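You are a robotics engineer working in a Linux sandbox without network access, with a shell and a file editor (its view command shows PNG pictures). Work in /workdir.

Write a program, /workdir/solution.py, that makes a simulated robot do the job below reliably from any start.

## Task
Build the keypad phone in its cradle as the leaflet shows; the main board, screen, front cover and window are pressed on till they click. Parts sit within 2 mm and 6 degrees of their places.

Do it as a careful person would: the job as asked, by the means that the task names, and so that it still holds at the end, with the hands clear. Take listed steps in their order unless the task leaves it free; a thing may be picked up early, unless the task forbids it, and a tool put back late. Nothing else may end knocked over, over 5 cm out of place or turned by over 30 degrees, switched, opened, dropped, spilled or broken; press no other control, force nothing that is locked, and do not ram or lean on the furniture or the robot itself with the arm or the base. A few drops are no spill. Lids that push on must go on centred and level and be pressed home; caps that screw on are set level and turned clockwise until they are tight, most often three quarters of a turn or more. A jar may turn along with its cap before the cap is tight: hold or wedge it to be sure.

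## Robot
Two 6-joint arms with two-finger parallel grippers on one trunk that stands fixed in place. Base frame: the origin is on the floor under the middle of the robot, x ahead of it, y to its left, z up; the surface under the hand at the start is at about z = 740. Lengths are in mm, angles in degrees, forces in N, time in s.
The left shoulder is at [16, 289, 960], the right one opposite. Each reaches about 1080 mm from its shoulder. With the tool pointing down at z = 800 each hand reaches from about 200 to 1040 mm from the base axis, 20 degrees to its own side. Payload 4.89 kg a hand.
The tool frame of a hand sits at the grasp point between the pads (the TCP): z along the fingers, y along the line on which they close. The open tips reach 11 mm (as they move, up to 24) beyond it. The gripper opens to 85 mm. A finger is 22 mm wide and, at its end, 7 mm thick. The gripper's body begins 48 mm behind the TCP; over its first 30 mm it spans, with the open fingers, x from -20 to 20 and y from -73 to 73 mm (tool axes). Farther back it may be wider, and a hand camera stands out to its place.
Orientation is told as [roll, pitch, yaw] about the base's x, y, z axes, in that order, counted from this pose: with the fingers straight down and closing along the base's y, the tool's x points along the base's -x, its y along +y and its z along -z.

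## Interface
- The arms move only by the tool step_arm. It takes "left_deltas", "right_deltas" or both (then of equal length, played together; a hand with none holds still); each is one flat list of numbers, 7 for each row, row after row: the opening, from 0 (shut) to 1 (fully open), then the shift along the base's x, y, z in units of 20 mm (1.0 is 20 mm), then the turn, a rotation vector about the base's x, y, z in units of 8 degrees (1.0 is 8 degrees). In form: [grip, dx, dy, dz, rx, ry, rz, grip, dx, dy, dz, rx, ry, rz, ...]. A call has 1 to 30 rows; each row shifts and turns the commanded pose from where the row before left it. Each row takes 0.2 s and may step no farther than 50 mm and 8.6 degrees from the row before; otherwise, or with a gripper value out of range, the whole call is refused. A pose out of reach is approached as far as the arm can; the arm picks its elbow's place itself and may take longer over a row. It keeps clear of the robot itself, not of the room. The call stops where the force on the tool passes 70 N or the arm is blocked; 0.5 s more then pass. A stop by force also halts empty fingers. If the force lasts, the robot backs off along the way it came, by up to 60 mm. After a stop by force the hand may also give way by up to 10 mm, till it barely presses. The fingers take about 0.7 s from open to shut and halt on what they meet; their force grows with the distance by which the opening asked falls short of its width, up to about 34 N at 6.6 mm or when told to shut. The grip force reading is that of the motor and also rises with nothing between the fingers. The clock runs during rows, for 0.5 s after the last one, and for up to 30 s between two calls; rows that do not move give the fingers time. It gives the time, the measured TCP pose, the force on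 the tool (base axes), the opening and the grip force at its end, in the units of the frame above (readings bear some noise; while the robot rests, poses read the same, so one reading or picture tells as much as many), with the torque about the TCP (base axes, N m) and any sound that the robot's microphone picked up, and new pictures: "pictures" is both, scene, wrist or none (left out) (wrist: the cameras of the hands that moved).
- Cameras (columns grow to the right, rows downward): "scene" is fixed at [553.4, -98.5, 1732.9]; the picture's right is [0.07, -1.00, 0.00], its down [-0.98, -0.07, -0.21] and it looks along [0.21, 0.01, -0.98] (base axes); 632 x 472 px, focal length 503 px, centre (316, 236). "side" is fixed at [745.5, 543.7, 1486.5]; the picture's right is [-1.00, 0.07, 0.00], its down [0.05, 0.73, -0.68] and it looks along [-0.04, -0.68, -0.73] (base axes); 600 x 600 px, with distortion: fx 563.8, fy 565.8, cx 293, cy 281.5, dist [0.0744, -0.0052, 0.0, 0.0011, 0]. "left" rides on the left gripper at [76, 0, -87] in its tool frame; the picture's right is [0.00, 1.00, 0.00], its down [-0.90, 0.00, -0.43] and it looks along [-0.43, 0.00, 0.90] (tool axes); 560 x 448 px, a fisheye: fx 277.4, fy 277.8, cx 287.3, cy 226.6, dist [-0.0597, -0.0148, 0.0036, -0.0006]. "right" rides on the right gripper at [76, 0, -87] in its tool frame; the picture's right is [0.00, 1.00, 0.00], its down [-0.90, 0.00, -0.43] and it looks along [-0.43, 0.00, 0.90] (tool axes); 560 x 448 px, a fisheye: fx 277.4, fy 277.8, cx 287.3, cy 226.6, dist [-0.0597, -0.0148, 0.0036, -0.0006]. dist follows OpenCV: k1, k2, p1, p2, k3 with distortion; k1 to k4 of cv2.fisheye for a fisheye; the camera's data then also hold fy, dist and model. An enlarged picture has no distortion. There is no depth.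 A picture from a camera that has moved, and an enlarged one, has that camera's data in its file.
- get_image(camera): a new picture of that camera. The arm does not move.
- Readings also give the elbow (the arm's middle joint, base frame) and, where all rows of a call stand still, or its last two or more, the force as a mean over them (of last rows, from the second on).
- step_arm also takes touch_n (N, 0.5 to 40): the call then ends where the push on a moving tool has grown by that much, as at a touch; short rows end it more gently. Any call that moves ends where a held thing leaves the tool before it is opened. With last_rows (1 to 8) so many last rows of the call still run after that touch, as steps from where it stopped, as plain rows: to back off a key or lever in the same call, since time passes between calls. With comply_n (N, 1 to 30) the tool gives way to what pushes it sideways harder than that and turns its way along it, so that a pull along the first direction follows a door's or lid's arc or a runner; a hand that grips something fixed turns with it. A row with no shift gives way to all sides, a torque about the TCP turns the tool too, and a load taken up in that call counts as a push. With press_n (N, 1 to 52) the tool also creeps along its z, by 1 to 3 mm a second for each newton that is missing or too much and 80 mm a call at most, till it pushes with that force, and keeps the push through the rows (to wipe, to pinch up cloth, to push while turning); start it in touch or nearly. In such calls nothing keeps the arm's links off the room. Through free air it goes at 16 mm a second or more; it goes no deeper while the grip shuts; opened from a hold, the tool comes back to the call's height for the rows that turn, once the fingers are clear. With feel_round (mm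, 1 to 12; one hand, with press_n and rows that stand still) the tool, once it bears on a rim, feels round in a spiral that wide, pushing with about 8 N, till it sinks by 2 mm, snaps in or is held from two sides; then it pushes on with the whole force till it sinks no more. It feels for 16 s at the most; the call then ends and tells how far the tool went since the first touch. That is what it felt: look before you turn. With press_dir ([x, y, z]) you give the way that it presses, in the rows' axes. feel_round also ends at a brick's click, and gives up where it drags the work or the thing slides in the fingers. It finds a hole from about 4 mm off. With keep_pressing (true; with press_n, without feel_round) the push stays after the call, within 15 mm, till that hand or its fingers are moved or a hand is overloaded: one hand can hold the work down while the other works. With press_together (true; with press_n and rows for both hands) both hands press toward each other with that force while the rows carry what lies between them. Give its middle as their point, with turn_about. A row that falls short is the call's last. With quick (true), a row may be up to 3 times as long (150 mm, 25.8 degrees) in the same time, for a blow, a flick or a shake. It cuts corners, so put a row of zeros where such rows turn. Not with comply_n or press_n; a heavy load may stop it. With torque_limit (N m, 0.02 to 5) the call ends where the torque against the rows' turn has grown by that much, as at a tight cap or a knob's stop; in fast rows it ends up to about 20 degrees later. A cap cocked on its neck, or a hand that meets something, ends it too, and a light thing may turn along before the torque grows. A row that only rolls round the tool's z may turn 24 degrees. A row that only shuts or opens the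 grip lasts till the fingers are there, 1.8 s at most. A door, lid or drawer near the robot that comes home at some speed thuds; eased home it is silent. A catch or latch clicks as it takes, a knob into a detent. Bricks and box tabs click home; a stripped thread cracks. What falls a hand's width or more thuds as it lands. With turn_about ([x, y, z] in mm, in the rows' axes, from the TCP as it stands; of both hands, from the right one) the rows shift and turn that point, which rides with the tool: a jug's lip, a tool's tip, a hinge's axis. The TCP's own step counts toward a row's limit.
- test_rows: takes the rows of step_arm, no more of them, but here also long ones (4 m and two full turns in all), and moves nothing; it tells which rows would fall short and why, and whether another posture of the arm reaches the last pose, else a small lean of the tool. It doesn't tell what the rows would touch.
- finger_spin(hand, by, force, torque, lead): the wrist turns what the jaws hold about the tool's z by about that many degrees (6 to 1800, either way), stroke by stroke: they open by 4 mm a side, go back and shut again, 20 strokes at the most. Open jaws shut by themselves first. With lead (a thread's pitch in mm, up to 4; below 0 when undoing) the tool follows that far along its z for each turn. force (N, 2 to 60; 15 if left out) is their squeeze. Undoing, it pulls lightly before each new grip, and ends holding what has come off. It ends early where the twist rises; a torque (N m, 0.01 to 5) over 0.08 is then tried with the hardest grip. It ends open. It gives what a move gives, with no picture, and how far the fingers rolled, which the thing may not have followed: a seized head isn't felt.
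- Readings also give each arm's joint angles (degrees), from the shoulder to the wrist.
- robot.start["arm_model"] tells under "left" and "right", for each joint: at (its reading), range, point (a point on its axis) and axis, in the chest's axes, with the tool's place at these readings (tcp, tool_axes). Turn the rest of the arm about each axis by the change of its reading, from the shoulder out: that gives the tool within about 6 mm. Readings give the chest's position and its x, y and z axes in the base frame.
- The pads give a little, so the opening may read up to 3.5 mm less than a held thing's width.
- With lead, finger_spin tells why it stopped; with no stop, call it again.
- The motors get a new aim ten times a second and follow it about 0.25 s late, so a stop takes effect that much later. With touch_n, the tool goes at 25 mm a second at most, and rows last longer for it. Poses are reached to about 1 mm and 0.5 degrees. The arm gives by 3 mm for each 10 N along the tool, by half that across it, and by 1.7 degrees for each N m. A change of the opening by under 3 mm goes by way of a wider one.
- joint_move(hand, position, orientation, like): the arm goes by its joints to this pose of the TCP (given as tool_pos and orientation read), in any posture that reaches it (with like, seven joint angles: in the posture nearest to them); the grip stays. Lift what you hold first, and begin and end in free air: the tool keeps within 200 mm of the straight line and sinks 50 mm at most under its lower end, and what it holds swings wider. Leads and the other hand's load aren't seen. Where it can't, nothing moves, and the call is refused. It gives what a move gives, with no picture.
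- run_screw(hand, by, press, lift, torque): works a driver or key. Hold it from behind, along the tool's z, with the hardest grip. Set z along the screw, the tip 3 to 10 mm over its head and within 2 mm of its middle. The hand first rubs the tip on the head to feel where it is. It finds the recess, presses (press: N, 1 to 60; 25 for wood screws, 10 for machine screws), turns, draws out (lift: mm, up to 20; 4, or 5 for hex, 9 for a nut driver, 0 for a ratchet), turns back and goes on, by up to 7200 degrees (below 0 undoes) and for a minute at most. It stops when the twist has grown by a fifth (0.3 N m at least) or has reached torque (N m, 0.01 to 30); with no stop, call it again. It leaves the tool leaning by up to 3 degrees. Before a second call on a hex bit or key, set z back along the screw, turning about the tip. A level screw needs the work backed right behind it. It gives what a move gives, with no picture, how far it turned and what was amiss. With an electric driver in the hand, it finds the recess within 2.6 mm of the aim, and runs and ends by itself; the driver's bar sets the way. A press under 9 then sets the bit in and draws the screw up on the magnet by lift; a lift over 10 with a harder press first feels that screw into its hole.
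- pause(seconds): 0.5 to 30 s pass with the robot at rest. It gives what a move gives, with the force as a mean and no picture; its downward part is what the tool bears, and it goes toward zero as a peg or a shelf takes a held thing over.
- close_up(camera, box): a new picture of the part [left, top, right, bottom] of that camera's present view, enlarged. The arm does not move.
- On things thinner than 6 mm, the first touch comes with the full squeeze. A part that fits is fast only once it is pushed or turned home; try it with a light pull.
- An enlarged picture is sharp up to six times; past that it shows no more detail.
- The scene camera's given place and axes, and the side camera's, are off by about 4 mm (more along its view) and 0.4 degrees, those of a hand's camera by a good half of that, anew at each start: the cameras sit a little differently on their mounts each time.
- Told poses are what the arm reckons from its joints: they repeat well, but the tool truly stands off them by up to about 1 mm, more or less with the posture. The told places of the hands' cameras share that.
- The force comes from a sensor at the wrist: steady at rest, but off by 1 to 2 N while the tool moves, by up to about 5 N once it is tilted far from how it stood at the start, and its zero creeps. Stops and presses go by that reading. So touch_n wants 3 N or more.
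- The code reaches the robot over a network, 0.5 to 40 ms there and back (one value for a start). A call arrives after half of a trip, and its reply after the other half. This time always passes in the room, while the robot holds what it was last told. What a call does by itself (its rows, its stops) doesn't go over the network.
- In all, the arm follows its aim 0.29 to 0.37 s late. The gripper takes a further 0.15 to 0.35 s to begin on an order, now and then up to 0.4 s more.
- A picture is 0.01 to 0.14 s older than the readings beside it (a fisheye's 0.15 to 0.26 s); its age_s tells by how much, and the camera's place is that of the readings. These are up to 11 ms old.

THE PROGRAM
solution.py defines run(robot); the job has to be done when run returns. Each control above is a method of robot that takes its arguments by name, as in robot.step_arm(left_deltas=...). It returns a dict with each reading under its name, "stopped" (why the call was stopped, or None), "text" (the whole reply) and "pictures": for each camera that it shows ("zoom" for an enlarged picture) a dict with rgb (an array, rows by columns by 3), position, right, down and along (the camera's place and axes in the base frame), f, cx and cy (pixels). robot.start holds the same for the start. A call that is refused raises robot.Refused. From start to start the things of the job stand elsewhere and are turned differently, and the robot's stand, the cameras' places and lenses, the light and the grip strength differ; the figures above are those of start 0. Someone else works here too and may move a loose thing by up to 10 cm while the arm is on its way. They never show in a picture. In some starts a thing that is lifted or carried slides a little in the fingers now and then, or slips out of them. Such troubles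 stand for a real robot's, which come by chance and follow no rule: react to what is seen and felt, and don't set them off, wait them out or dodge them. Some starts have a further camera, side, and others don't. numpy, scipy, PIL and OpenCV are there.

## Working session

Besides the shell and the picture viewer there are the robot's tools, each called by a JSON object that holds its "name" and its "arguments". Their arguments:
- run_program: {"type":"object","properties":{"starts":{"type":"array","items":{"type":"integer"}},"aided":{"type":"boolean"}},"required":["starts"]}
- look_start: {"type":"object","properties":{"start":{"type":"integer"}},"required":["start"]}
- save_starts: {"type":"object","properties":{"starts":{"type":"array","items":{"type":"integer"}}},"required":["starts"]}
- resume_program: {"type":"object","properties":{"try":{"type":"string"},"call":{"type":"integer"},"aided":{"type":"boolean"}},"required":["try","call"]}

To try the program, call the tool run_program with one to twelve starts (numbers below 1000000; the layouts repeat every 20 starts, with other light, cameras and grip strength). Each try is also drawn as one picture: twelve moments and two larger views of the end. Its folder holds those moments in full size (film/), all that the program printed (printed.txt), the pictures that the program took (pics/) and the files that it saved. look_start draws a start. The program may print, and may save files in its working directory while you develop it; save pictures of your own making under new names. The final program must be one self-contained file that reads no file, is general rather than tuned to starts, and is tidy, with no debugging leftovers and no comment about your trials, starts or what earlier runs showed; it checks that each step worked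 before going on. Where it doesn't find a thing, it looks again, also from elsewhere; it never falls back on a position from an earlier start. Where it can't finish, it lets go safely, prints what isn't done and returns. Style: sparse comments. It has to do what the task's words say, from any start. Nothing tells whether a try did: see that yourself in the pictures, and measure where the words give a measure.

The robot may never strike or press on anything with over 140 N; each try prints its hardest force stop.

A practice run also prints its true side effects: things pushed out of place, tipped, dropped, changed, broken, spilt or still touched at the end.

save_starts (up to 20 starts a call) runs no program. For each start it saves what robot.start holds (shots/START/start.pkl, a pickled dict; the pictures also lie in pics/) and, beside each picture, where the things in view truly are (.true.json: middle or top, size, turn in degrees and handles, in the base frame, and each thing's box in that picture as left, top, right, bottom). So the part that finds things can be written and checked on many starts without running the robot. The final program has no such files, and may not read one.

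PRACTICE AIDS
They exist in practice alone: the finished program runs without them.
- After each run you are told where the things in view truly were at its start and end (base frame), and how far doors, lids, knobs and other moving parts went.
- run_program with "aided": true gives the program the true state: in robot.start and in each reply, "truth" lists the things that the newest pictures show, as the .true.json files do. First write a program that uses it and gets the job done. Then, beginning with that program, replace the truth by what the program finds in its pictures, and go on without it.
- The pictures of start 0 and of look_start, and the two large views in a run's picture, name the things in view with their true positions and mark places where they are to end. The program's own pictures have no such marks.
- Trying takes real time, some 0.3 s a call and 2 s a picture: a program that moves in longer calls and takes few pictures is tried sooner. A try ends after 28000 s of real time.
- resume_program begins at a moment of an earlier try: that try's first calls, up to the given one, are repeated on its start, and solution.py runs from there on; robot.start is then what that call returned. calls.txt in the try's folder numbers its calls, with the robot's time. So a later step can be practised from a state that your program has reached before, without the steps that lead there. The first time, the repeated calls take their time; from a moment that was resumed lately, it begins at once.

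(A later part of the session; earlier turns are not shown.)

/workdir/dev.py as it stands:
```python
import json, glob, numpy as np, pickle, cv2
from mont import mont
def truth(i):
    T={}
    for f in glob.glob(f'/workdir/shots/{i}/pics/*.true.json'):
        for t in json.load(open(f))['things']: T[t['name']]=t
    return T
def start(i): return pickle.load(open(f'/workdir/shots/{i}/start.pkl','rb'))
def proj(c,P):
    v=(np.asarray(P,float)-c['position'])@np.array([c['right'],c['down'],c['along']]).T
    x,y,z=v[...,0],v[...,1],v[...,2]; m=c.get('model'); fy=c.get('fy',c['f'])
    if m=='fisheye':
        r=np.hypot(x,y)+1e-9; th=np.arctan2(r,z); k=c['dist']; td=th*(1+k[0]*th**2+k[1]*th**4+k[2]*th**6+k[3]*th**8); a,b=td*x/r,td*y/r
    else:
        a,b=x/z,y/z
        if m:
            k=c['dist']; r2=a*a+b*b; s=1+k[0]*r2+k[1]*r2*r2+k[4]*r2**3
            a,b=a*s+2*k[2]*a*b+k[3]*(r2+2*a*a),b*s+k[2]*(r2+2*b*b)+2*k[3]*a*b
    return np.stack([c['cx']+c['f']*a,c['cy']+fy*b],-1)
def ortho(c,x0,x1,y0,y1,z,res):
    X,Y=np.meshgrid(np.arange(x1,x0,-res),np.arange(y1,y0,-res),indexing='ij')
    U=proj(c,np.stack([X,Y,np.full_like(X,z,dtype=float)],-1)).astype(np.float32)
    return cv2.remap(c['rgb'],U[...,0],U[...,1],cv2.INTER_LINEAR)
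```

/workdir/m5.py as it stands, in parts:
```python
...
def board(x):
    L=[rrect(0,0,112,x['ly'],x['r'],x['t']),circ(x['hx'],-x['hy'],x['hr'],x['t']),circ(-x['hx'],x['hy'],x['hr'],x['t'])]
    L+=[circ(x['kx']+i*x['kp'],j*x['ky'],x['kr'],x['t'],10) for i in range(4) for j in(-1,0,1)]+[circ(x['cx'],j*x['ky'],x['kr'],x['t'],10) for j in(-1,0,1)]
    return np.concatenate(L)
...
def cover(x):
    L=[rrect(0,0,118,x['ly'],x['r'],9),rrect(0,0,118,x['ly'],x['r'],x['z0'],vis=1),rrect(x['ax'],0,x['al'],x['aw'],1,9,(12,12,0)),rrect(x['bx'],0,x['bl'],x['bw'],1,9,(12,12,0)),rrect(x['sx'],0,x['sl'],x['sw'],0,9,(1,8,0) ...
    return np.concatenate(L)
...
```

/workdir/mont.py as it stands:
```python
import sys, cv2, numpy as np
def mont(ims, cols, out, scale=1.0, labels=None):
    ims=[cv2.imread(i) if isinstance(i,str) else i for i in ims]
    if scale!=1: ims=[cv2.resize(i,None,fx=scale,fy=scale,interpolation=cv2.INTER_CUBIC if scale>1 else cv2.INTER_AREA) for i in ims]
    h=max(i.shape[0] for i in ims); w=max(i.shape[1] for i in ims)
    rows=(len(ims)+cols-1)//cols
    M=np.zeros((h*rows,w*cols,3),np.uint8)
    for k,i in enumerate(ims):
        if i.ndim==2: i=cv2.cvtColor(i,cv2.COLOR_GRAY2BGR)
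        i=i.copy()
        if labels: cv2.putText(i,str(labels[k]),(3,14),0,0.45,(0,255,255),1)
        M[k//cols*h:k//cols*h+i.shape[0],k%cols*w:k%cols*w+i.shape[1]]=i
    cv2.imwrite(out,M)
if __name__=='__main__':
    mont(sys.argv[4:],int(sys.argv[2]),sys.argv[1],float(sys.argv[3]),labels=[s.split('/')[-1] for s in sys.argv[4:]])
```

View /workdir/v/a.png

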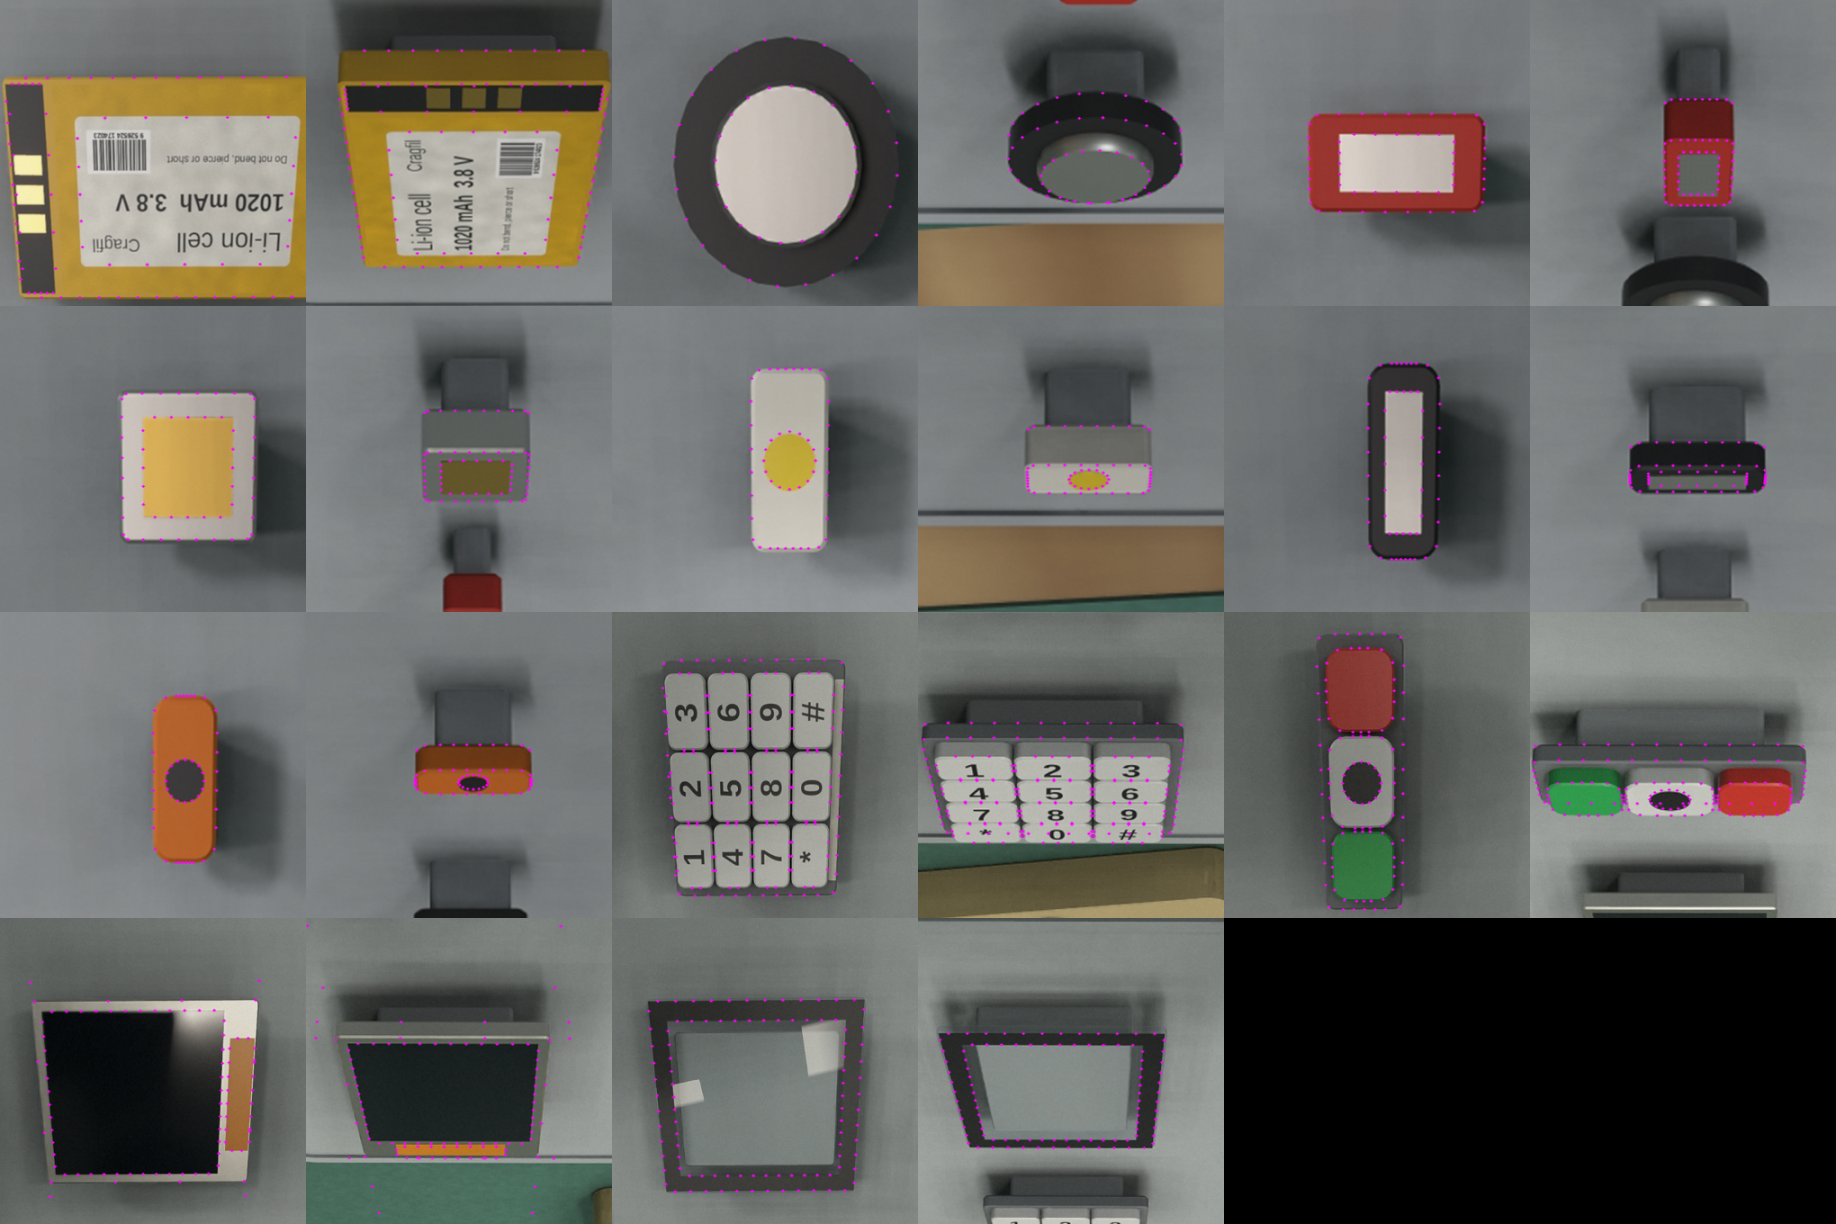

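{"name": "run_program", "arguments": {"starts": [3]}}

```text
start 3: the program ran to its end; ended at 48 s after 54 calls; force stops 0; side effects: none; picture: runs/007_start3/film.png
truly, at the start (base frame, mm): back shell middle [584.0, 42.0, 745.0], turned -39.0 degrees; slim battery middle [723.0, 245.0, 754.0], turned -97.0 degrees; round loudspeaker middle [669.0, 290.0, 754.0], turned -97.0 degrees; vibration motor middle [664.0, 252.0, 754.0], turned -97.0 degrees; square camera middle [659.0, 212.0, 754.0], turned -97.0 degrees; torch lamp middle [619.0, 296.0, 754.0], turned -97.0 degrees; earpiece middle [614.0, 258.0, 753.0], turned -97.0 degrees; microphone middle [609.0, 218.0, 753.0], turned -97.0 degrees; number keypad middle [668.0, -177.0, 754.0], turned -106.0 degrees; call keypad middle [719.0, -273.0, 754.0], turned -106.0 degrees; main board middle [552.0, 266.0, 752.0], turned -97.0 degrees; small screen middle [738.0, -206.0, 753.0], turned -106.0 degrees; front cover middle [579.0, -189.0, 749.0], turned -106.0 degrees; screen window middle [649.0, -243.0, 752.0], turned -106.0 degrees; fascia parts board middle [649.0, -209.0, 745.0], turned -106.0 degrees; charge display middle [655.0, 435.0, 754.0], turned -90.0 degrees
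truly, at the end (base frame, mm): back shell middle [584.0, 42.0, 745.0], turned -39.0 degrees; slim battery middle [723.0, 245.0, 754.0], turned -97.0 degrees; round loudspeaker middle [669.0, 290.0, 754.0], turned -97.0 degrees; vibration motor middle [664.0, 252.0, 754.0], turned -97.0 degrees; square camera middle [659.0, 212.0, 754.0], turned -97.0 degrees; torch lamp middle [619.0, 296.0, 754.0], turned -97.0 degrees; earpiece middle [614.0, 258.0, 753.0], turned -97.0 degrees; number keypad middle [668.0, -177.0, 754.0], turned -106.0 degrees; call keypad middle [719.0, -273.0, 754.0], turned -106.0 degrees; main board middle [552.0, 266.0, 752.0], turned -97.0 degrees; small screen middle [738.0, -206.0, 753.0], turned -106.0 degrees; front cover middle [579.0, -189.0, 749.0], turned -106.0 degrees; screen window middle [649.0, -243.0, 752.0], turned -106.0 degrees; small parts board middle [636.0, 255.0, 745.0], turned -97.0 degrees; fascia parts board middle [649.0, -209.0, 745.0], turned -106.0 degrees; charge display middle [655.0, 435.0, 754.0], turned -90.0 degrees
.  -0.1 -0.5] [0. 0. 0.] abs [599.1 150.6 791.5] 1.0
[ 0  0 -5] (0, 0, 0) 1 moved-cmd [-0.1  0.   0.6] [0. 0. 0.] abs [599.  150.6 787.1] 0.9
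[0 0 5] (0, 0, 0) 3 moved-cmd [ 0.   0.1 -0.5] [0. 0. 0.] abs [599.  150.7 791.6] 1.4
[0 0 5] (0, 0, 0) 3 moved-cmd [-0.1 -0.2  0.3] [0. 0. 0.] abs [598.9 150.5 796.9] 1.4
[0 0 5] (0, 0, 0) 3 moved-cmd [0.  0.4 0.1] [0. 0. 0.] abs [598.9 150.9 802. ] 1.4
[0 0 0] (0, 0.2, 0) 0 moved-cmd [ 0.   0.  -0.1] [ 0.  -0.2  0. ] abs [598.9 150.9 801.9] 0.8
[0 0 0] (0, 0.2, 0) 0 moved-cmd [0. 0. 0.] [0.1 0.3 0. ] abs [598.9 150.9 801.9] 0.8
[0 0 0] (0, 0.2, 0) 0 moved-cmd [0.1 0.  0.1] [-0.1 -0.2  0. ] abs [599.  150.9 802. ] 0.7
[0 0 0] (0, 0, 0.3) 0 moved-cmd [0. 0. 0.] [ 0.   0.  -0.3] abs [599.  150.9 802. ] 0.8
[0 0 0] (0, 0, 0.3) 0 moved-cmd [0. 0. 0.] [0.  0.  0.2] abs [599.  150.9 802. ] 0.8
[0 0 0] (0, 0, 0.3) 0 moved-cmd [0. 0. 0.] [0.  0.  0.3] abs [599.  150.9 802. ] 0.8
[  0   0 -10] (0, 0, 0) 1 moved-cmd [ 0.2 -0.1  0. ] [ 0.   0.  -0.1] abs [599.2 150.8 792. ] 1.0
[0 0 0] (0, 0, 0) 0 moved-cmd [0.1 0.  0. ] [0. 0. 0.] abs [599.3 150.8 792. ] 0.8
[ 0  0 10] (0, 0, 0) 1 moved-cmd [-0.2 -0.1 -0.9] [0. 0. 0.] abs [599.1 150.7 801.1] 0.9
[0 0 0] (0, 0, 0) 0 moved-cmd [0. 0. 0.] [0. 0. 0.] abs [599.1 150.7 801.1] 0.8
[  0   0 -10] (0, 0, 0) 1 moved-cmd [ 0.  -0.1  0.5] [0. 0. 0.] abs [599.1 150.6 791.6] 1.0
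[0 0 0] (0, 0, 0) 0 moved-cmd [0.1 0.  0. ] [0. 0. 0.] abs [599.2 150.6 791.6] 0.8
[ 0  0 10] (0, 0, 0) 1 moved-cmd [-0.1  0.1  0. ] [0. 0. 0.] abs [599.1 150.7 801.6] 0.9
[0 0 0] (0, 0, 0) 0 moved-cmd [-0.1  0.  -0.1] [0. 0. 0.] abs [599.  150.7 801.5] 0.8
[  0   0 -10] (0, 0, 0) 1 moved-cmd [-0.2  0.1  0.2] [0. 0. 0.] abs [598.8 150.8 791.7] 1.0
[0 0 0] (0, 0, 0) 0 moved-cmd [0.1 0.  0. ] [0. 0. 0.] abs [598.9 150.8 791.7] 0.8
[ 0  0 10] (0, 0, 0) 1 moved-cmd [ 0.1  0.1 -0.3] [0. 0. 0.] abs [599.  150.9 801.4] 1.0
[0 0 0] (0, 0, 0) 0 moved-cmd [ 0.   0.  -0.1] [0. 0. 0.] abs [599.  150.9 801.3] 0.8
[ 0  0 -3] (0, 0, 0) 1 moved-cmd [ 0.  -0.3  0.7] [0. 0. 0.] abs [599.  150.6 799. ] 0.9
[0 0 3] (0, 0, 0) 1 moved-cmd [ 0.1  0.1 -0.8] [0. 0. 0.] abs [599.1 150.7 801.2] 1.0
[ 0  0 -3] (0, 0, 0) 1 moved-cmd [-0.1  0.   0.8] [0. 0. 0.] abs [599.  150.7 799. ] 1.0
[0 0 3] (0, 0, 0) 1 moved-cmd [-0.2  0.  -0.5] [0. 0. 0.] abs [598.8 150.7 801.5] 1.0
[ 0  0 -3] (0, 0, 0) 1 moved-cmd [ 0.1  0.  -0.2] [0. 0. 0.] abs [598.9 150.7 798.3] 1.0
[0 0 3] (0, 0, 0) 1 moved-cmd [-0.2 -0.1  0.1] [0. 0. 0.] abs [598.7 150.6 801.4] 1.0
```

```bash
cd /workdir; head -32 runs/007_start3/printed.txt
```

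```text
[0 0 0] (0, 0, 0) 0 moved-cmd [0.1 0.2 0.1] [-0.1  0.   0. ] abs [599.8 149.7 799.4] 0.8
[0 0 0] (0, 0, 0) 0 moved-cmd [0. 0. 0.] [0. 0. 0.] abs [599.8 149.7 799.4] 0.8
[0 0 0] (0, 0, 0) 0 moved-cmd [0. 0. 0.] [0. 0. 0.] abs [599.8 149.7 799.4] 0.8
[0.1 0.  0. ] (0, 0, 0) 0 moved-cmd [-0.1  0.   0. ] [0. 0. 0.] abs [599.8 149.7 799.4] 0.8
[0.1 0.  0. ] (0, 0, 0) 0 moved-cmd [-0.1  0.   0. ] [0. 0. 0.] abs [599.8 149.7 799.4] 0.7
[0.1 0.  0. ] (0, 0, 0) 0 moved-cmd [-0.1  0.   0. ] [0. 0. 0.] abs [599.8 149.7 799.4] 0.8
[0.1 0.  0. ] (0, 0, 0) 0 moved-cmd [-0.1  0.   0. ] [0. 0. 0.] abs [599.8 149.7 799.4] 0.8
[0.1 0.  0. ] (0, 0, 0) 0 moved-cmd [-0.1  0.   0. ] [0. 0. 0.] abs [599.8 149.7 799.4] 0.8
[-0.3  0.   0. ] (0, 0, 0) 0 moved-cmd [0.3 0.  0.1] [0. 0. 0.] abs [599.8 149.7 799.5] 0.8
[-0.3  0.   0. ] (0, 0, 0) 0 moved-cmd [ 0.3  0.  -0.1] [0. 0. 0.] abs [599.8 149.7 799.4] 0.8
[-0.3  0.   0. ] (0, 0, 0) 0 moved-cmd [0.3 0.  0. ] [0. 0. 0.] abs [599.8 149.7 799.4] 0.7
[-0.3  0.   0. ] (0, 0, 0) 0 moved-cmd [-0.6  0.1  0.2] [0. 0. 0.] abs [598.9 149.8 799.6] 0.8
[0.  0.3 0. ] (0, 0, 0) 0 moved-cmd [ 0.  -0.3  0. ] [0. 0. 0.] abs [598.9 149.8 799.6] 0.8
[0.  0.3 0. ] (0, 0, 0) 0 moved-cmd [ 0.  -0.3  0. ] [0. 0. 0.] abs [598.9 149.8 799.6] 0.8
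[0.  0.3 0. ] (0, 0, 0) 0 moved-cmd [ 0.1  0.6 -0.1] [0. 0. 0.] abs [599.  150.7 799.5] 0.8
[0.  0.3 0. ] (0, 0, 0) 0 moved-cmd [ 0.  -0.3  0. ] [0. 0. 0.] abs [599.  150.7 799.5] 0.7
[ 0.   0.  -0.3] (0, 0, 0) 0 moved-cmd [0.  0.  0.3] [0. 0. 0.] abs [599.  150.7 799.5] 0.8
[ 0.   0.  -0.3] (0, 0, 0) 0 moved-cmd [0.  0.  0.3] [0. 0. 0.] abs [599.  150.7 799.5] 0.8
[ 0.   0.  -0.3] (0, 0, 0) 0 moved-cmd [0.  0.  0.3] [0. 0. 0.] abs [599.  150.7 799.5] 0.8
[ 0.   0.  -0.3] (0, 0, 0) 0 moved-cmd [ 0.1  0.  -0.8] [0. 0. 0.] abs [599.1 150.7 798.4] 0.8
[0 0 1] (0, 0, 0) 0 moved-cmd [-0.1  0.   0.1] [0. 0. 0.] abs [599.  150.7 799.5] 0.7
[0 0 1] (0, 0, 0) 0 moved-cmd [-0.1  0.1 -0.1] [0. 0. 0.] abs [598.9 150.8 800.4] 0.8
[0 0 1] (0, 0, 0) 0 moved-cmd [ 0.1 -0.1  0.1] [0. 0. 0.] abs [599.  150.7 801.5] 0.8
[ 0  0 -5] (0, 0, 0) 1 moved-cmd [0.1 0.  0.5] [0. 0. 0.] abs [599.1 150.7 797. ] 1.0
[ 0  0 -5] (0, 0, 0) 1 moved-cmd [ 0.  -0.1 -0.5] [0. 0. 0.] abs [599.1 150.6 791.5] 1.0
[ 0  0 -5] (0, 0, 0) 1 moved-cmd [-0.1  0.   0.6] [0. 0. 0.] abs [599.  150.6 787.1] 0.9
[0 0 5] (0, 0, 0) 3 moved-cmd [ 0.   0.1 -0.5] [0. 0. 0.] abs [599.  150.7 791.6] 1.4
[0 0 5] (0, 0, 0) 3 moved-cmd [-0.1 -0.2  0.3] [0. 0. 0.] abs [598.9 150.5 796.9] 1.4
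[0 0 5] (0, 0, 0) 3 moved-cmd [0.  0.4 0.1] [0. 0. 0.] abs [598.9 150.9 802. ] 1.4
[0 0 0] (0, 0.2, 0) 0 moved-cmd [ 0.   0.  -0.1] [ 0.  -0.2  0. ] abs [598.9 150.9 801.9] 0.8
[0 0 0] (0, 0.2, 0) 0 moved-cmd [0. 0. 0.] [0.1 0.3 0. ] abs [598.9 150.9 801.9] 0.8
[0 0 0] (0, 0.2, 0) 0 moved-cmd [0.1 0.  0.1] [-0.1 -0.2  0. ] abs [599.  150.9 802. ] 0.7
```

```bash
cd /workdir
python3 - <<'EOF'
from fitdev import *
M=pickle.load(open('runs/006_start3/meta.pkl','rb'))
for h in ('left','right'):
    O=[];A=[]
    for m in M:
        if m['hand']!=h: continue
        R=Rot.from_euler('xyz',m['to'],degrees=True).as_matrix(); C=np.array([m['right'],m['down'],m['along']])
        O.append(R.T@(m['position']-m['tp'])); A.append(Rot.from_matrix(R.T@C.T))
    A=Rot.concatenate(A); am=A.mean()
    print(h,np.mean(O,0).round(2),np.std(O,0).round(2),(A*am.inv()).as_rotvec(degrees=True).std(0).round(3),am.as_matrix().round(4).tolist())
print([ (m['position'].tolist(),m['along'].tolist()) for m in M[17:21]])
EOF
```

```text
left [-75.14  -0.26  87.12] [0.57 0.79 0.33] [0.046 0.043 0.038] [[-0.0003, 0.9026, 0.4304], [1.0, 0.0004, -0.0], [-0.0002, 0.4304, -0.9026]]
right [-76.02  -0.43  87.2 ] [0.48 0.51 0.26] [0.039 0.041 0.042] [[-0.0004, 0.9025, 0.4306], [1.0, 0.0005, -0.0001], [-0.0003, 0.4306, -0.9025]]
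[([583.7, 42.6, 893.8], [0.3367, -0.2682, -0.9026]), ([583.7, 42.7, 893.8], [0.3367, -0.2682, -0.9026]), ([583.7, 42.7, 893.8], [0.3367, -0.2683, -0.9026]), ([583.8, 42.7, 893.7], [0.3368, -0.2684, -0.9025])]
```

```bash
cd /workdir; ls; cat base0.py; cat dev.py; cat fitdev.py; cat solution.py
```

```text
base0.py
cal6.pkl
dev.py
fitdev.py
m1.py
m2.py
m3.py
m4.py
m5.py
m6.py
mont.py
pics
runs
shellfit.pkl
shellfit2.pkl
shots
solution.py
start0
v
import numpy as np, pickle, cv2, json
from scipy.spatial.transform import Rotation as Rot
R0=np.diag([-1.,1,-1])
META=[]
def E(o): return Rot.from_euler('xyz',o,degrees=True)
class Arm:
    def __init__(s,robot,name):
        s.r=robot; s.n=name; s.grip=1.0; s.take(robot.start); s.cp=s.p.copy(); s.cR=s.R
    def take(s,d):
        s.d=d; s.p=np.array(d[s.n+'_tool_pos'],float); s.o=np.array(d[s.n+'_orientation'],float)
        s.R=E(s.o); s.f=np.array(d[s.n+'_force']); s.w=d[s.n+'_grip_width']
    def rows(s,rows,**k):
        d=s.r.step_arm(**{s.n+'_deltas':[float(v) for r in rows for v in r]},**k); s.take(d); return d
    def move(s,p,o=(0,0,0),grip=None,step=40,rest=1,quiet=False,**k):
        if grip is not None: s.grip=grip
        Rg=o if isinstance(o,Rot) else E(o)
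        dp=np.array(p,float)-s.cp; dr=(Rg*s.cR.inv()).as_rotvec(degrees=True)
        n=int(max(1,np.ceil(np.linalg.norm(dp)/step),np.ceil(np.linalg.norm(dr)/8)))
        d=s.rows([[s.grip,*(dp/n/20),*(dr/n/8)]]*n+[[s.grip,0,0,0,0,0,0]]*rest,**k)
        if d['stopped']:
            u=dp/max(1e-9,np.linalg.norm(dp)); s.cp=s.cp+u*((s.p-s.cp)@u)
        elif np.linalg.norm(s.p-p)>2.5: s.cp=s.p.copy(); s.cR=s.R; print('SHORT',d['text'][-400:])
        else: s.cp=np.array(p,float); s.cR=Rg
        if not quiet or d['stopped']: print(s.n,'t',d['t'],'aim',np.round(p,1),'err',np.round(s.p-p,1),np.round((s.R*Rg.inv()).as_rotvec(degrees=True),1),'F',s.f,'w',s.w,(d['stopped'] or '')[:60])
        return d
def fish_project(c,P):
    v=np.array([c['right'],c['down'],c['along']])@(np.array(P,float)-c['position'])
    r=np.hypot(v[0],v[1]); th=np.arctan2(r,v[2]); k=c['dist']
    td=th*(1+k[0]*th**2+k[1]*th**4+k[2]*th**6+k[3]*th**8)
    return np.array([c['cx']+c['f']*td*v[0]/r,c['cy']+c['fy']*td*v[1]/r])
def cam_now(arm):
    c=dict(arm.r.start['pictures'][arm.n]); R=arm.R.as_matrix()@R0
    c['position']=arm.p+R@[76,0,-87]; c['right']=R@[0,1,0]; c['down']=R@[-.9019,0,-.4319]; c['along']=R@[-.4319,0,.9019]
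    return c
def zoom(arm,P,rad,tag=''):
    c=cam_now(arm)
    U=np.array([fish_project(c,np.array(P)+[rad*np.cos(a),rad*np.sin(a),0]) for a in np.arange(0,6.28,.3)])
    m=(U.min(0)+U.max(0))/2; h=max(35,(U.max(0)-U.min(0)).max()/2)
    box=[int(max(0,m[0]-h)),int(max(0,m[1]-h)),int(min(560,m[0]+h)),int(min(448,m[1]+h))]
    d=arm.r.close_up(camera=arm.n,box=box); z=dict(d['pictures']['zoom'])
    z.update(tag=tag,tp=arm.p.copy(),to=arm.o.copy(),w=arm.w,hand=arm.n,box=box); META.append(z)
    return z
def view(arm,P,yaw,tilt,dist,rad,tag,off=0):
    R=Rot.from_euler('z',yaw,degrees=True)*Rot.from_euler('y',-tilt,degrees=True)
    M=R.as_matrix()@R0; a=np.radians(25.6-off)
    p=np.array(P)-dist*(M@[-np.sin(a),0,np.cos(a)])-M@[76,0,-87]
    arm.move(p,R); return zoom(arm,P,rad,tag)
def dump(): pickle.dump(META,open('meta.pkl','wb'))
import json, glob, numpy as np, pickle, cv2
from mont import mont
def truth(i):
    T={}
    for f in glob.glob(f'/workdir/shots/{i}/pics/*.true.json'):
        for t in json.load(open(f))['things']: T[t['name']]=t
    return T
def start(i): return pickle.load(open(f'/workdir/shots/{i}/start.pkl','rb'))
def proj(c,P):
    v=(np.asarray(P,float)-c['position'])@np.array([c['right'],c['down'],c['along']]).T
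    x,y,z=v[...,0],v[...,1],v[...,2]; m=c.get('model'); fy=c.get('fy',c['f'])
    if m=='fisheye':
        r=np.hypot(x,y)+1e-9; th=np.arctan2(r,z); k=c['dist']; td=th*(1+k[0]*th**2+k[1]*th**4+k[2]*th**6+k[3]*th**8); a,b=td*x/r,td*y/r
    else:
        a,b=x/z,y/z
        if m:
            k=c['dist']; r2=a*a+b*b; s=1+k[0]*r2+k[1]*r2*r2+k[4]*r2**3
            a,b=a*s+2*k[2]*a*b+k[3]*(r2+2*a*a),b*s+k[2]*(r2+2*b*b)+2*k[3]*a*b
    return np.stack([c['cx']+c['f']*a,c['cy']+fy*b],-1)
def ortho(c,x0,x1,y0,y1,z,res):
    X,Y=np.meshgrid(np.arange(x1,x0,-res),np.arange(y1,y0,-res),indexing='ij')
    U=proj(c,np.stack([X,Y,np.full_like(X,z,dtype=float)],-1)).astype(np.float32)
    return cv2.remap(c['rgb'],U[...,0],U[...,1],cv2.INTER_LINEAR)
import numpy as np, cv2, pickle
from scipy.spatial.transform import Rotation as Rot
from scipy.optimize import least_squares
from scipy.ndimage import map_coordinates
from mont import mont
def rrect(cx,cy,lx,ly,r,z,n=(20,10,4),vis=0,sides='xXyY'):
    P=[];N=[]
    for s,(nx,ny) in zip('XxYy',[(1,0),(-1,0),(0,1),(0,-1)]):
        if s not in sides: continue
        k=n[1] if nx else n[0]; L=(ly if nx else lx)/2-r
        for t in (np.arange(k)+.7)/(k+.4)*2-1:
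            P.append([cx+nx*lx/2+abs(ny)*t*L,cy+ny*ly/2+abs(nx)*t*L,z]);N.append([nx,ny,0])
    for q in range(4):
        for a in (np.arange(n[2])+.5)/max(1,n[2])*np.pi/2+q*np.pi/2:
            c,s=np.cos(a),np.sin(a); P.append([cx+np.sign(c)*(lx/2-r)+r*c,cy+np.sign(s)*(ly/2-r)+r*s,z]);N.append([c,s,0])
    return np.c_[P,N,np.full(len(P),vis)]
def circ(cx,cy,r,z,n=16,vis=0):
    a=np.arange(n)/n*2*np.pi
    return np.c_[cx+r*np.cos(a),cy+r*np.sin(a),np.full(n,z),np.cos(a),np.sin(a),np.zeros(n),np.full(n,vis)]
class Cam:
    def __init__(s,m,d=np.zeros(6)):
        R=np.array([m['right'],m['down'],m['along']]); u,_,v=np.linalg.svd(R); R=u@v
        s.p=np.array(m['position'])+R.T@d[:3]; s.R=Rot.from_rotvec(d[3:],degrees=True).as_matrix()@R; s.m=m
    def proj(s,P):
        v=(P-s.p)@s.R.T; m=s.m
        return np.stack([m['cx']+m['f']*v[...,0]/v[...,2],m['cy']+m.get('fy',m['f'])*v[...,1]/v[...,2]],-1)
def place(Ed,pose):
    R=Rot.from_euler('xyz',[pose[4],pose[5],pose[3]] if len(pose)>4 else [0,0,pose[3]],degrees=True).as_matrix()
    T=np.c_[-Ed[:,4],Ed[:,3],Ed[:,5]]
    return Ed[:,:3]@R.T+pose[:3],Ed[:,3:6]@R.T,T@R.T
def measure(cam,Ed,pose,rad_mm,thr=3):
    m=cam.m
    if 'img' not in m: m['img']=cv2.GaussianBlur(m['rgb'].astype(np.float32),(0,0),0.8)
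    P,N,T=place(Ed,pose); U=cam.proj(P); t=cam.proj(P+T*.1)-U; t/=np.linalg.norm(t,axis=1)[:,None]; n=np.c_[t[:,1],-t[:,0]]
    w=cam.p-P; dist=np.linalg.norm(w,axis=1); face=(N*w).sum(1)/dist
    ok=(Ed[:,6]==0)|(Ed[:,6]*face>0.08)
    R=max(2.,rad_mm*m['f']/np.median(dist)); off=np.arange(-np.ceil(R)-2,np.ceil(R)+2.01,.5)
    H,W=m['img'].shape[:2]; ok&=(U[:,0]>R+4)&(U[:,0]<W-R-4)&(U[:,1]>R+4)&(U[:,1]<H-R-4)
    prof=0
    for k in (-2,0,2):
        Q=(U[:,None]+off[None,:,None]*n[:,None]+k*t[:,None]).astype(np.float32)
        prof=prof+cv2.remap(m['img'],Q[...,0],Q[...,1],cv2.INTER_CUBIC)/3
    g=np.linalg.norm(prof[:,2:]-prof[:,:-2],axis=2); off=off[1:-1]
    pk=(g[:,1:-1]>g[:,:-2])&(g[:,1:-1]>=g[:,2:]); sc=np.sqrt(g[:,1:-1])*pk*np.exp(-.5*(off[1:-1]/(R*.6))**2)*(g[:,1:-1]>thr)
    j=sc.argmax(1)+1; i=np.arange(len(U)); ok&=sc.max(1)>0
    a,b,c=g[i,j-1],g[i,j],g[i,j+1]; d=off[j]+.25*(a-c)/np.minimum(a-2*b+c,-1e-6)
    ok&=abs(d)<R
    return ok,U+d[:,None]*n,n,np.median(dist)/m['f']
def draw(cam,Ed,pose,scale=2):
    im=cv2.resize(cam.m['rgb'][:,:,::-1],None,fx=scale,fy=scale,interpolation=cv2.INTER_CUBIC)
    P,N,T=place(Ed,pose); w=cam.p-P; ok=(Ed[:,6]==0)|(Ed[:,6]*(N*w).sum(1)>0)
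    for u in cam.proj(P[ok]): cv2.circle(im,tuple(int(v) for v in np.round(((u+.5)*scale-.5)*16)),16,(255,0,255),-1,cv2.LINE_AA,4)
    return im
def bundle(views,build,x0,free,rads=(3,2,1,.6,.4,.3),prior=None,loss=.06):
    """build(x,k)->(cam,Ed,pose); x is a dict"""
    x=dict(x0)
    for rad in rads:
        obs=[measure(*build(x,k),rad) for k in views]
        def res(v):
            y=dict(x); y.update(zip(free,v)); out=[]
            for k,(ok,Q,n,s) in zip(views,obs):
                cam,Ed,pose=build(y,k); out.append(((cam.proj(place(Ed,pose)[0])-Q)*n).sum(1)[ok]*s)
            out.append(np.array([(y[f]-x0[f])*(prior or {}).get(f,.003) for f in free]))
            return np.concatenate(out)
        r=least_squares(res,[x[f] for f in free],loss='cauchy',f_scale=max(loss,rad/5),diff_step=None,max_nfev=8,x_scale='jac')
        x.update(zip(free,r.x))
    print('n',len(r.fun),'mad',np.median(abs(r.fun)).round(3),{f:round(float(x[f]),2) for f in free})
    return x
import numpy as np, pickle, cv2, json
from scipy.spatial.transform import Rotation as Rot
R0=np.diag([-1.,1,-1])
META=[]
def E(o): return Rot.from_euler('xyz',o,degrees=True)
class Arm:
    def __init__(s,robot,name):
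        s.r=robot; s.n=name; s.grip=1.0; s.take(robot.start); s.cp=s.p.copy(); s.cR=s.R
    def take(s,d):
        s.d=d; s.p=np.array(d[s.n+'_tool_pos'],float); s.o=np.array(d[s.n+'_orientation'],float)
        s.R=E(s.o); s.f=np.array(d[s.n+'_force']); s.w=d[s.n+'_grip_width']
    def rows(s,rows,**k):
        d=s.r.step_arm(**{s.n+'_deltas':[float(v) for r in rows for v in r]},**k); s.take(d); return d
    def move(s,p,o=(0,0,0),grip=None,step=40,rest=1,quiet=False,**k):
        if grip is not None: s.grip=grip
        Rg=o if isinstance(o,Rot) else E(o)
        dp=np.array(p,float)-s.cp; dr=(Rg*s.cR.inv()).as_rotvec(degrees=True)
        n=int(max(1,np.ceil(np.linalg.norm(dp)/step),np.ceil(np.linalg.norm(dr)/8)))
        d=s.rows([[s.grip,*(dp/n/20),*(dr/n/8)]]*n+[[s.grip,0,0,0,0,0,0]]*rest,**k)
        if d['stopped']:
            u=dp/max(1e-9,np.linalg.norm(dp)); s.cp=s.cp+u*((s.p-s.cp)@u)
        elif np.linalg.norm(s.p-p)>2.5: s.cp=s.p.copy(); s.cR=s.R; print('SHORT',d['text'][-400:])
        else: s.cp=np.array(p,float); s.cR=Rg
        if not quiet or d['stopped']: print(s.n,'t',d['t'],'aim',np.round(p,1),'err',np.round(s.p-p,1),np.round((s.R*Rg.inv()).as_rotvec(degrees=True),1),'F',s.f,'w',s.w,(d['stopped'] or '')[:60])
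        return d
def fish_project(c,P):
    v=np.array([c['right'],c['down'],c['along']])@(np.array(P,float)-c['position'])
    r=np.hypot(v[0],v[1]); th=np.arctan2(r,v[2]); k=c['dist']
    td=th*(1+k[0]*th**2+k[1]*th**4+k[2]*th**6+k[3]*th**8)
    return np.array([c['cx']+c['f']*td*v[0]/r,c['cy']+c['fy']*td*v[1]/r])
def cam_now(arm):
    c=dict(arm.r.start['pictures'][arm.n]); R=arm.R.as_matrix()@R0
    c['position']=arm.p+R@[76,0,-87]; c['right']=R@[0,1,0]; c['down']=R@[-.9019,0,-.4319]; c['along']=R@[-.4319,0,.9019]
    return c
def zoom(arm,P,rad,tag=''):
    c=cam_now(arm)
    U=np.array([fish_project(c,np.array(P)+[rad*np.cos(a),rad*np.sin(a),0]) for a in np.arange(0,6.28,.3)])
    m=(U.min(0)+U.max(0))/2; h=max(35,(U.max(0)-U.min(0)).max()/2)
    box=[int(max(0,m[0]-h)),int(max(0,m[1]-h)),int(min(560,m[0]+h)),int(min(448,m[1]+h))]
    d=arm.r.close_up(camera=arm.n,box=box); z=dict(d['pictures']['zoom'])
    z.update(tag=tag,tp=arm.p.copy(),to=arm.o.copy(),w=arm.w,hand=arm.n,box=box); META.append(z)
    return z
def view(arm,P,yaw,tilt,dist,rad,tag,off=0):
    R=Rot.from_euler('z',yaw,degrees=True)*Rot.from_euler('y',-tilt,degrees=True)
    M=R.as_matrix()@R0; a=np.radians(25.6-off)
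    p=np.array(P)-dist*(M@[-np.sin(a),0,np.cos(a)])-M@[76,0,-87]
    arm.move(p,R); return zoom(arm,P,rad,tag)
def dump(): pickle.dump(META,open('meta.pkl','wb'))
def run(robot):
    L=Arm(robot,'left')
    L.move([600,150,800],quiet=True); rng=np.random.default_rng(0)
    def st(d,r=(0,0,0),rest=0,**k):
        p=L.p.copy(); o=L.o.copy(); t=L.d['t']; L.rows([[1,*(np.array(d)/20),*(np.array(r)/8)]]+[[1,0,0,0,0,0,0]]*rest,**k); print(np.round(d,2),r,rest,'moved-cmd',np.round(L.p-p-d,1),np.round(L.o-o-r,1),'abs',L.p,round(L.d['t']-t,1))
    for i in range(3): st([0,0,0])
    for i in range(5): st([.1,0,0])
    for i in range(4): st([-.3,0,0])
    for i in range(4): st([0,.3,0])
    for i in range(4): st([0,0,-.3])
    for i in range(3): st([0,0,1])
    for i in range(3): st([0,0,-5],rest=1)
    for i in range(3): st([0,0,5],rest=3)
    for i in range(3): st([0,0,0],(0,.2,0))
    for i in range(3): st([0,0,0],(0,0,.3))
    for i in range(6): st([0,0,-10*(-1)**i],rest=1); st([0,0,0])
    for i in range(6): st([0,0,-3*(-1)**i],rest=1,touch_n=4)
```

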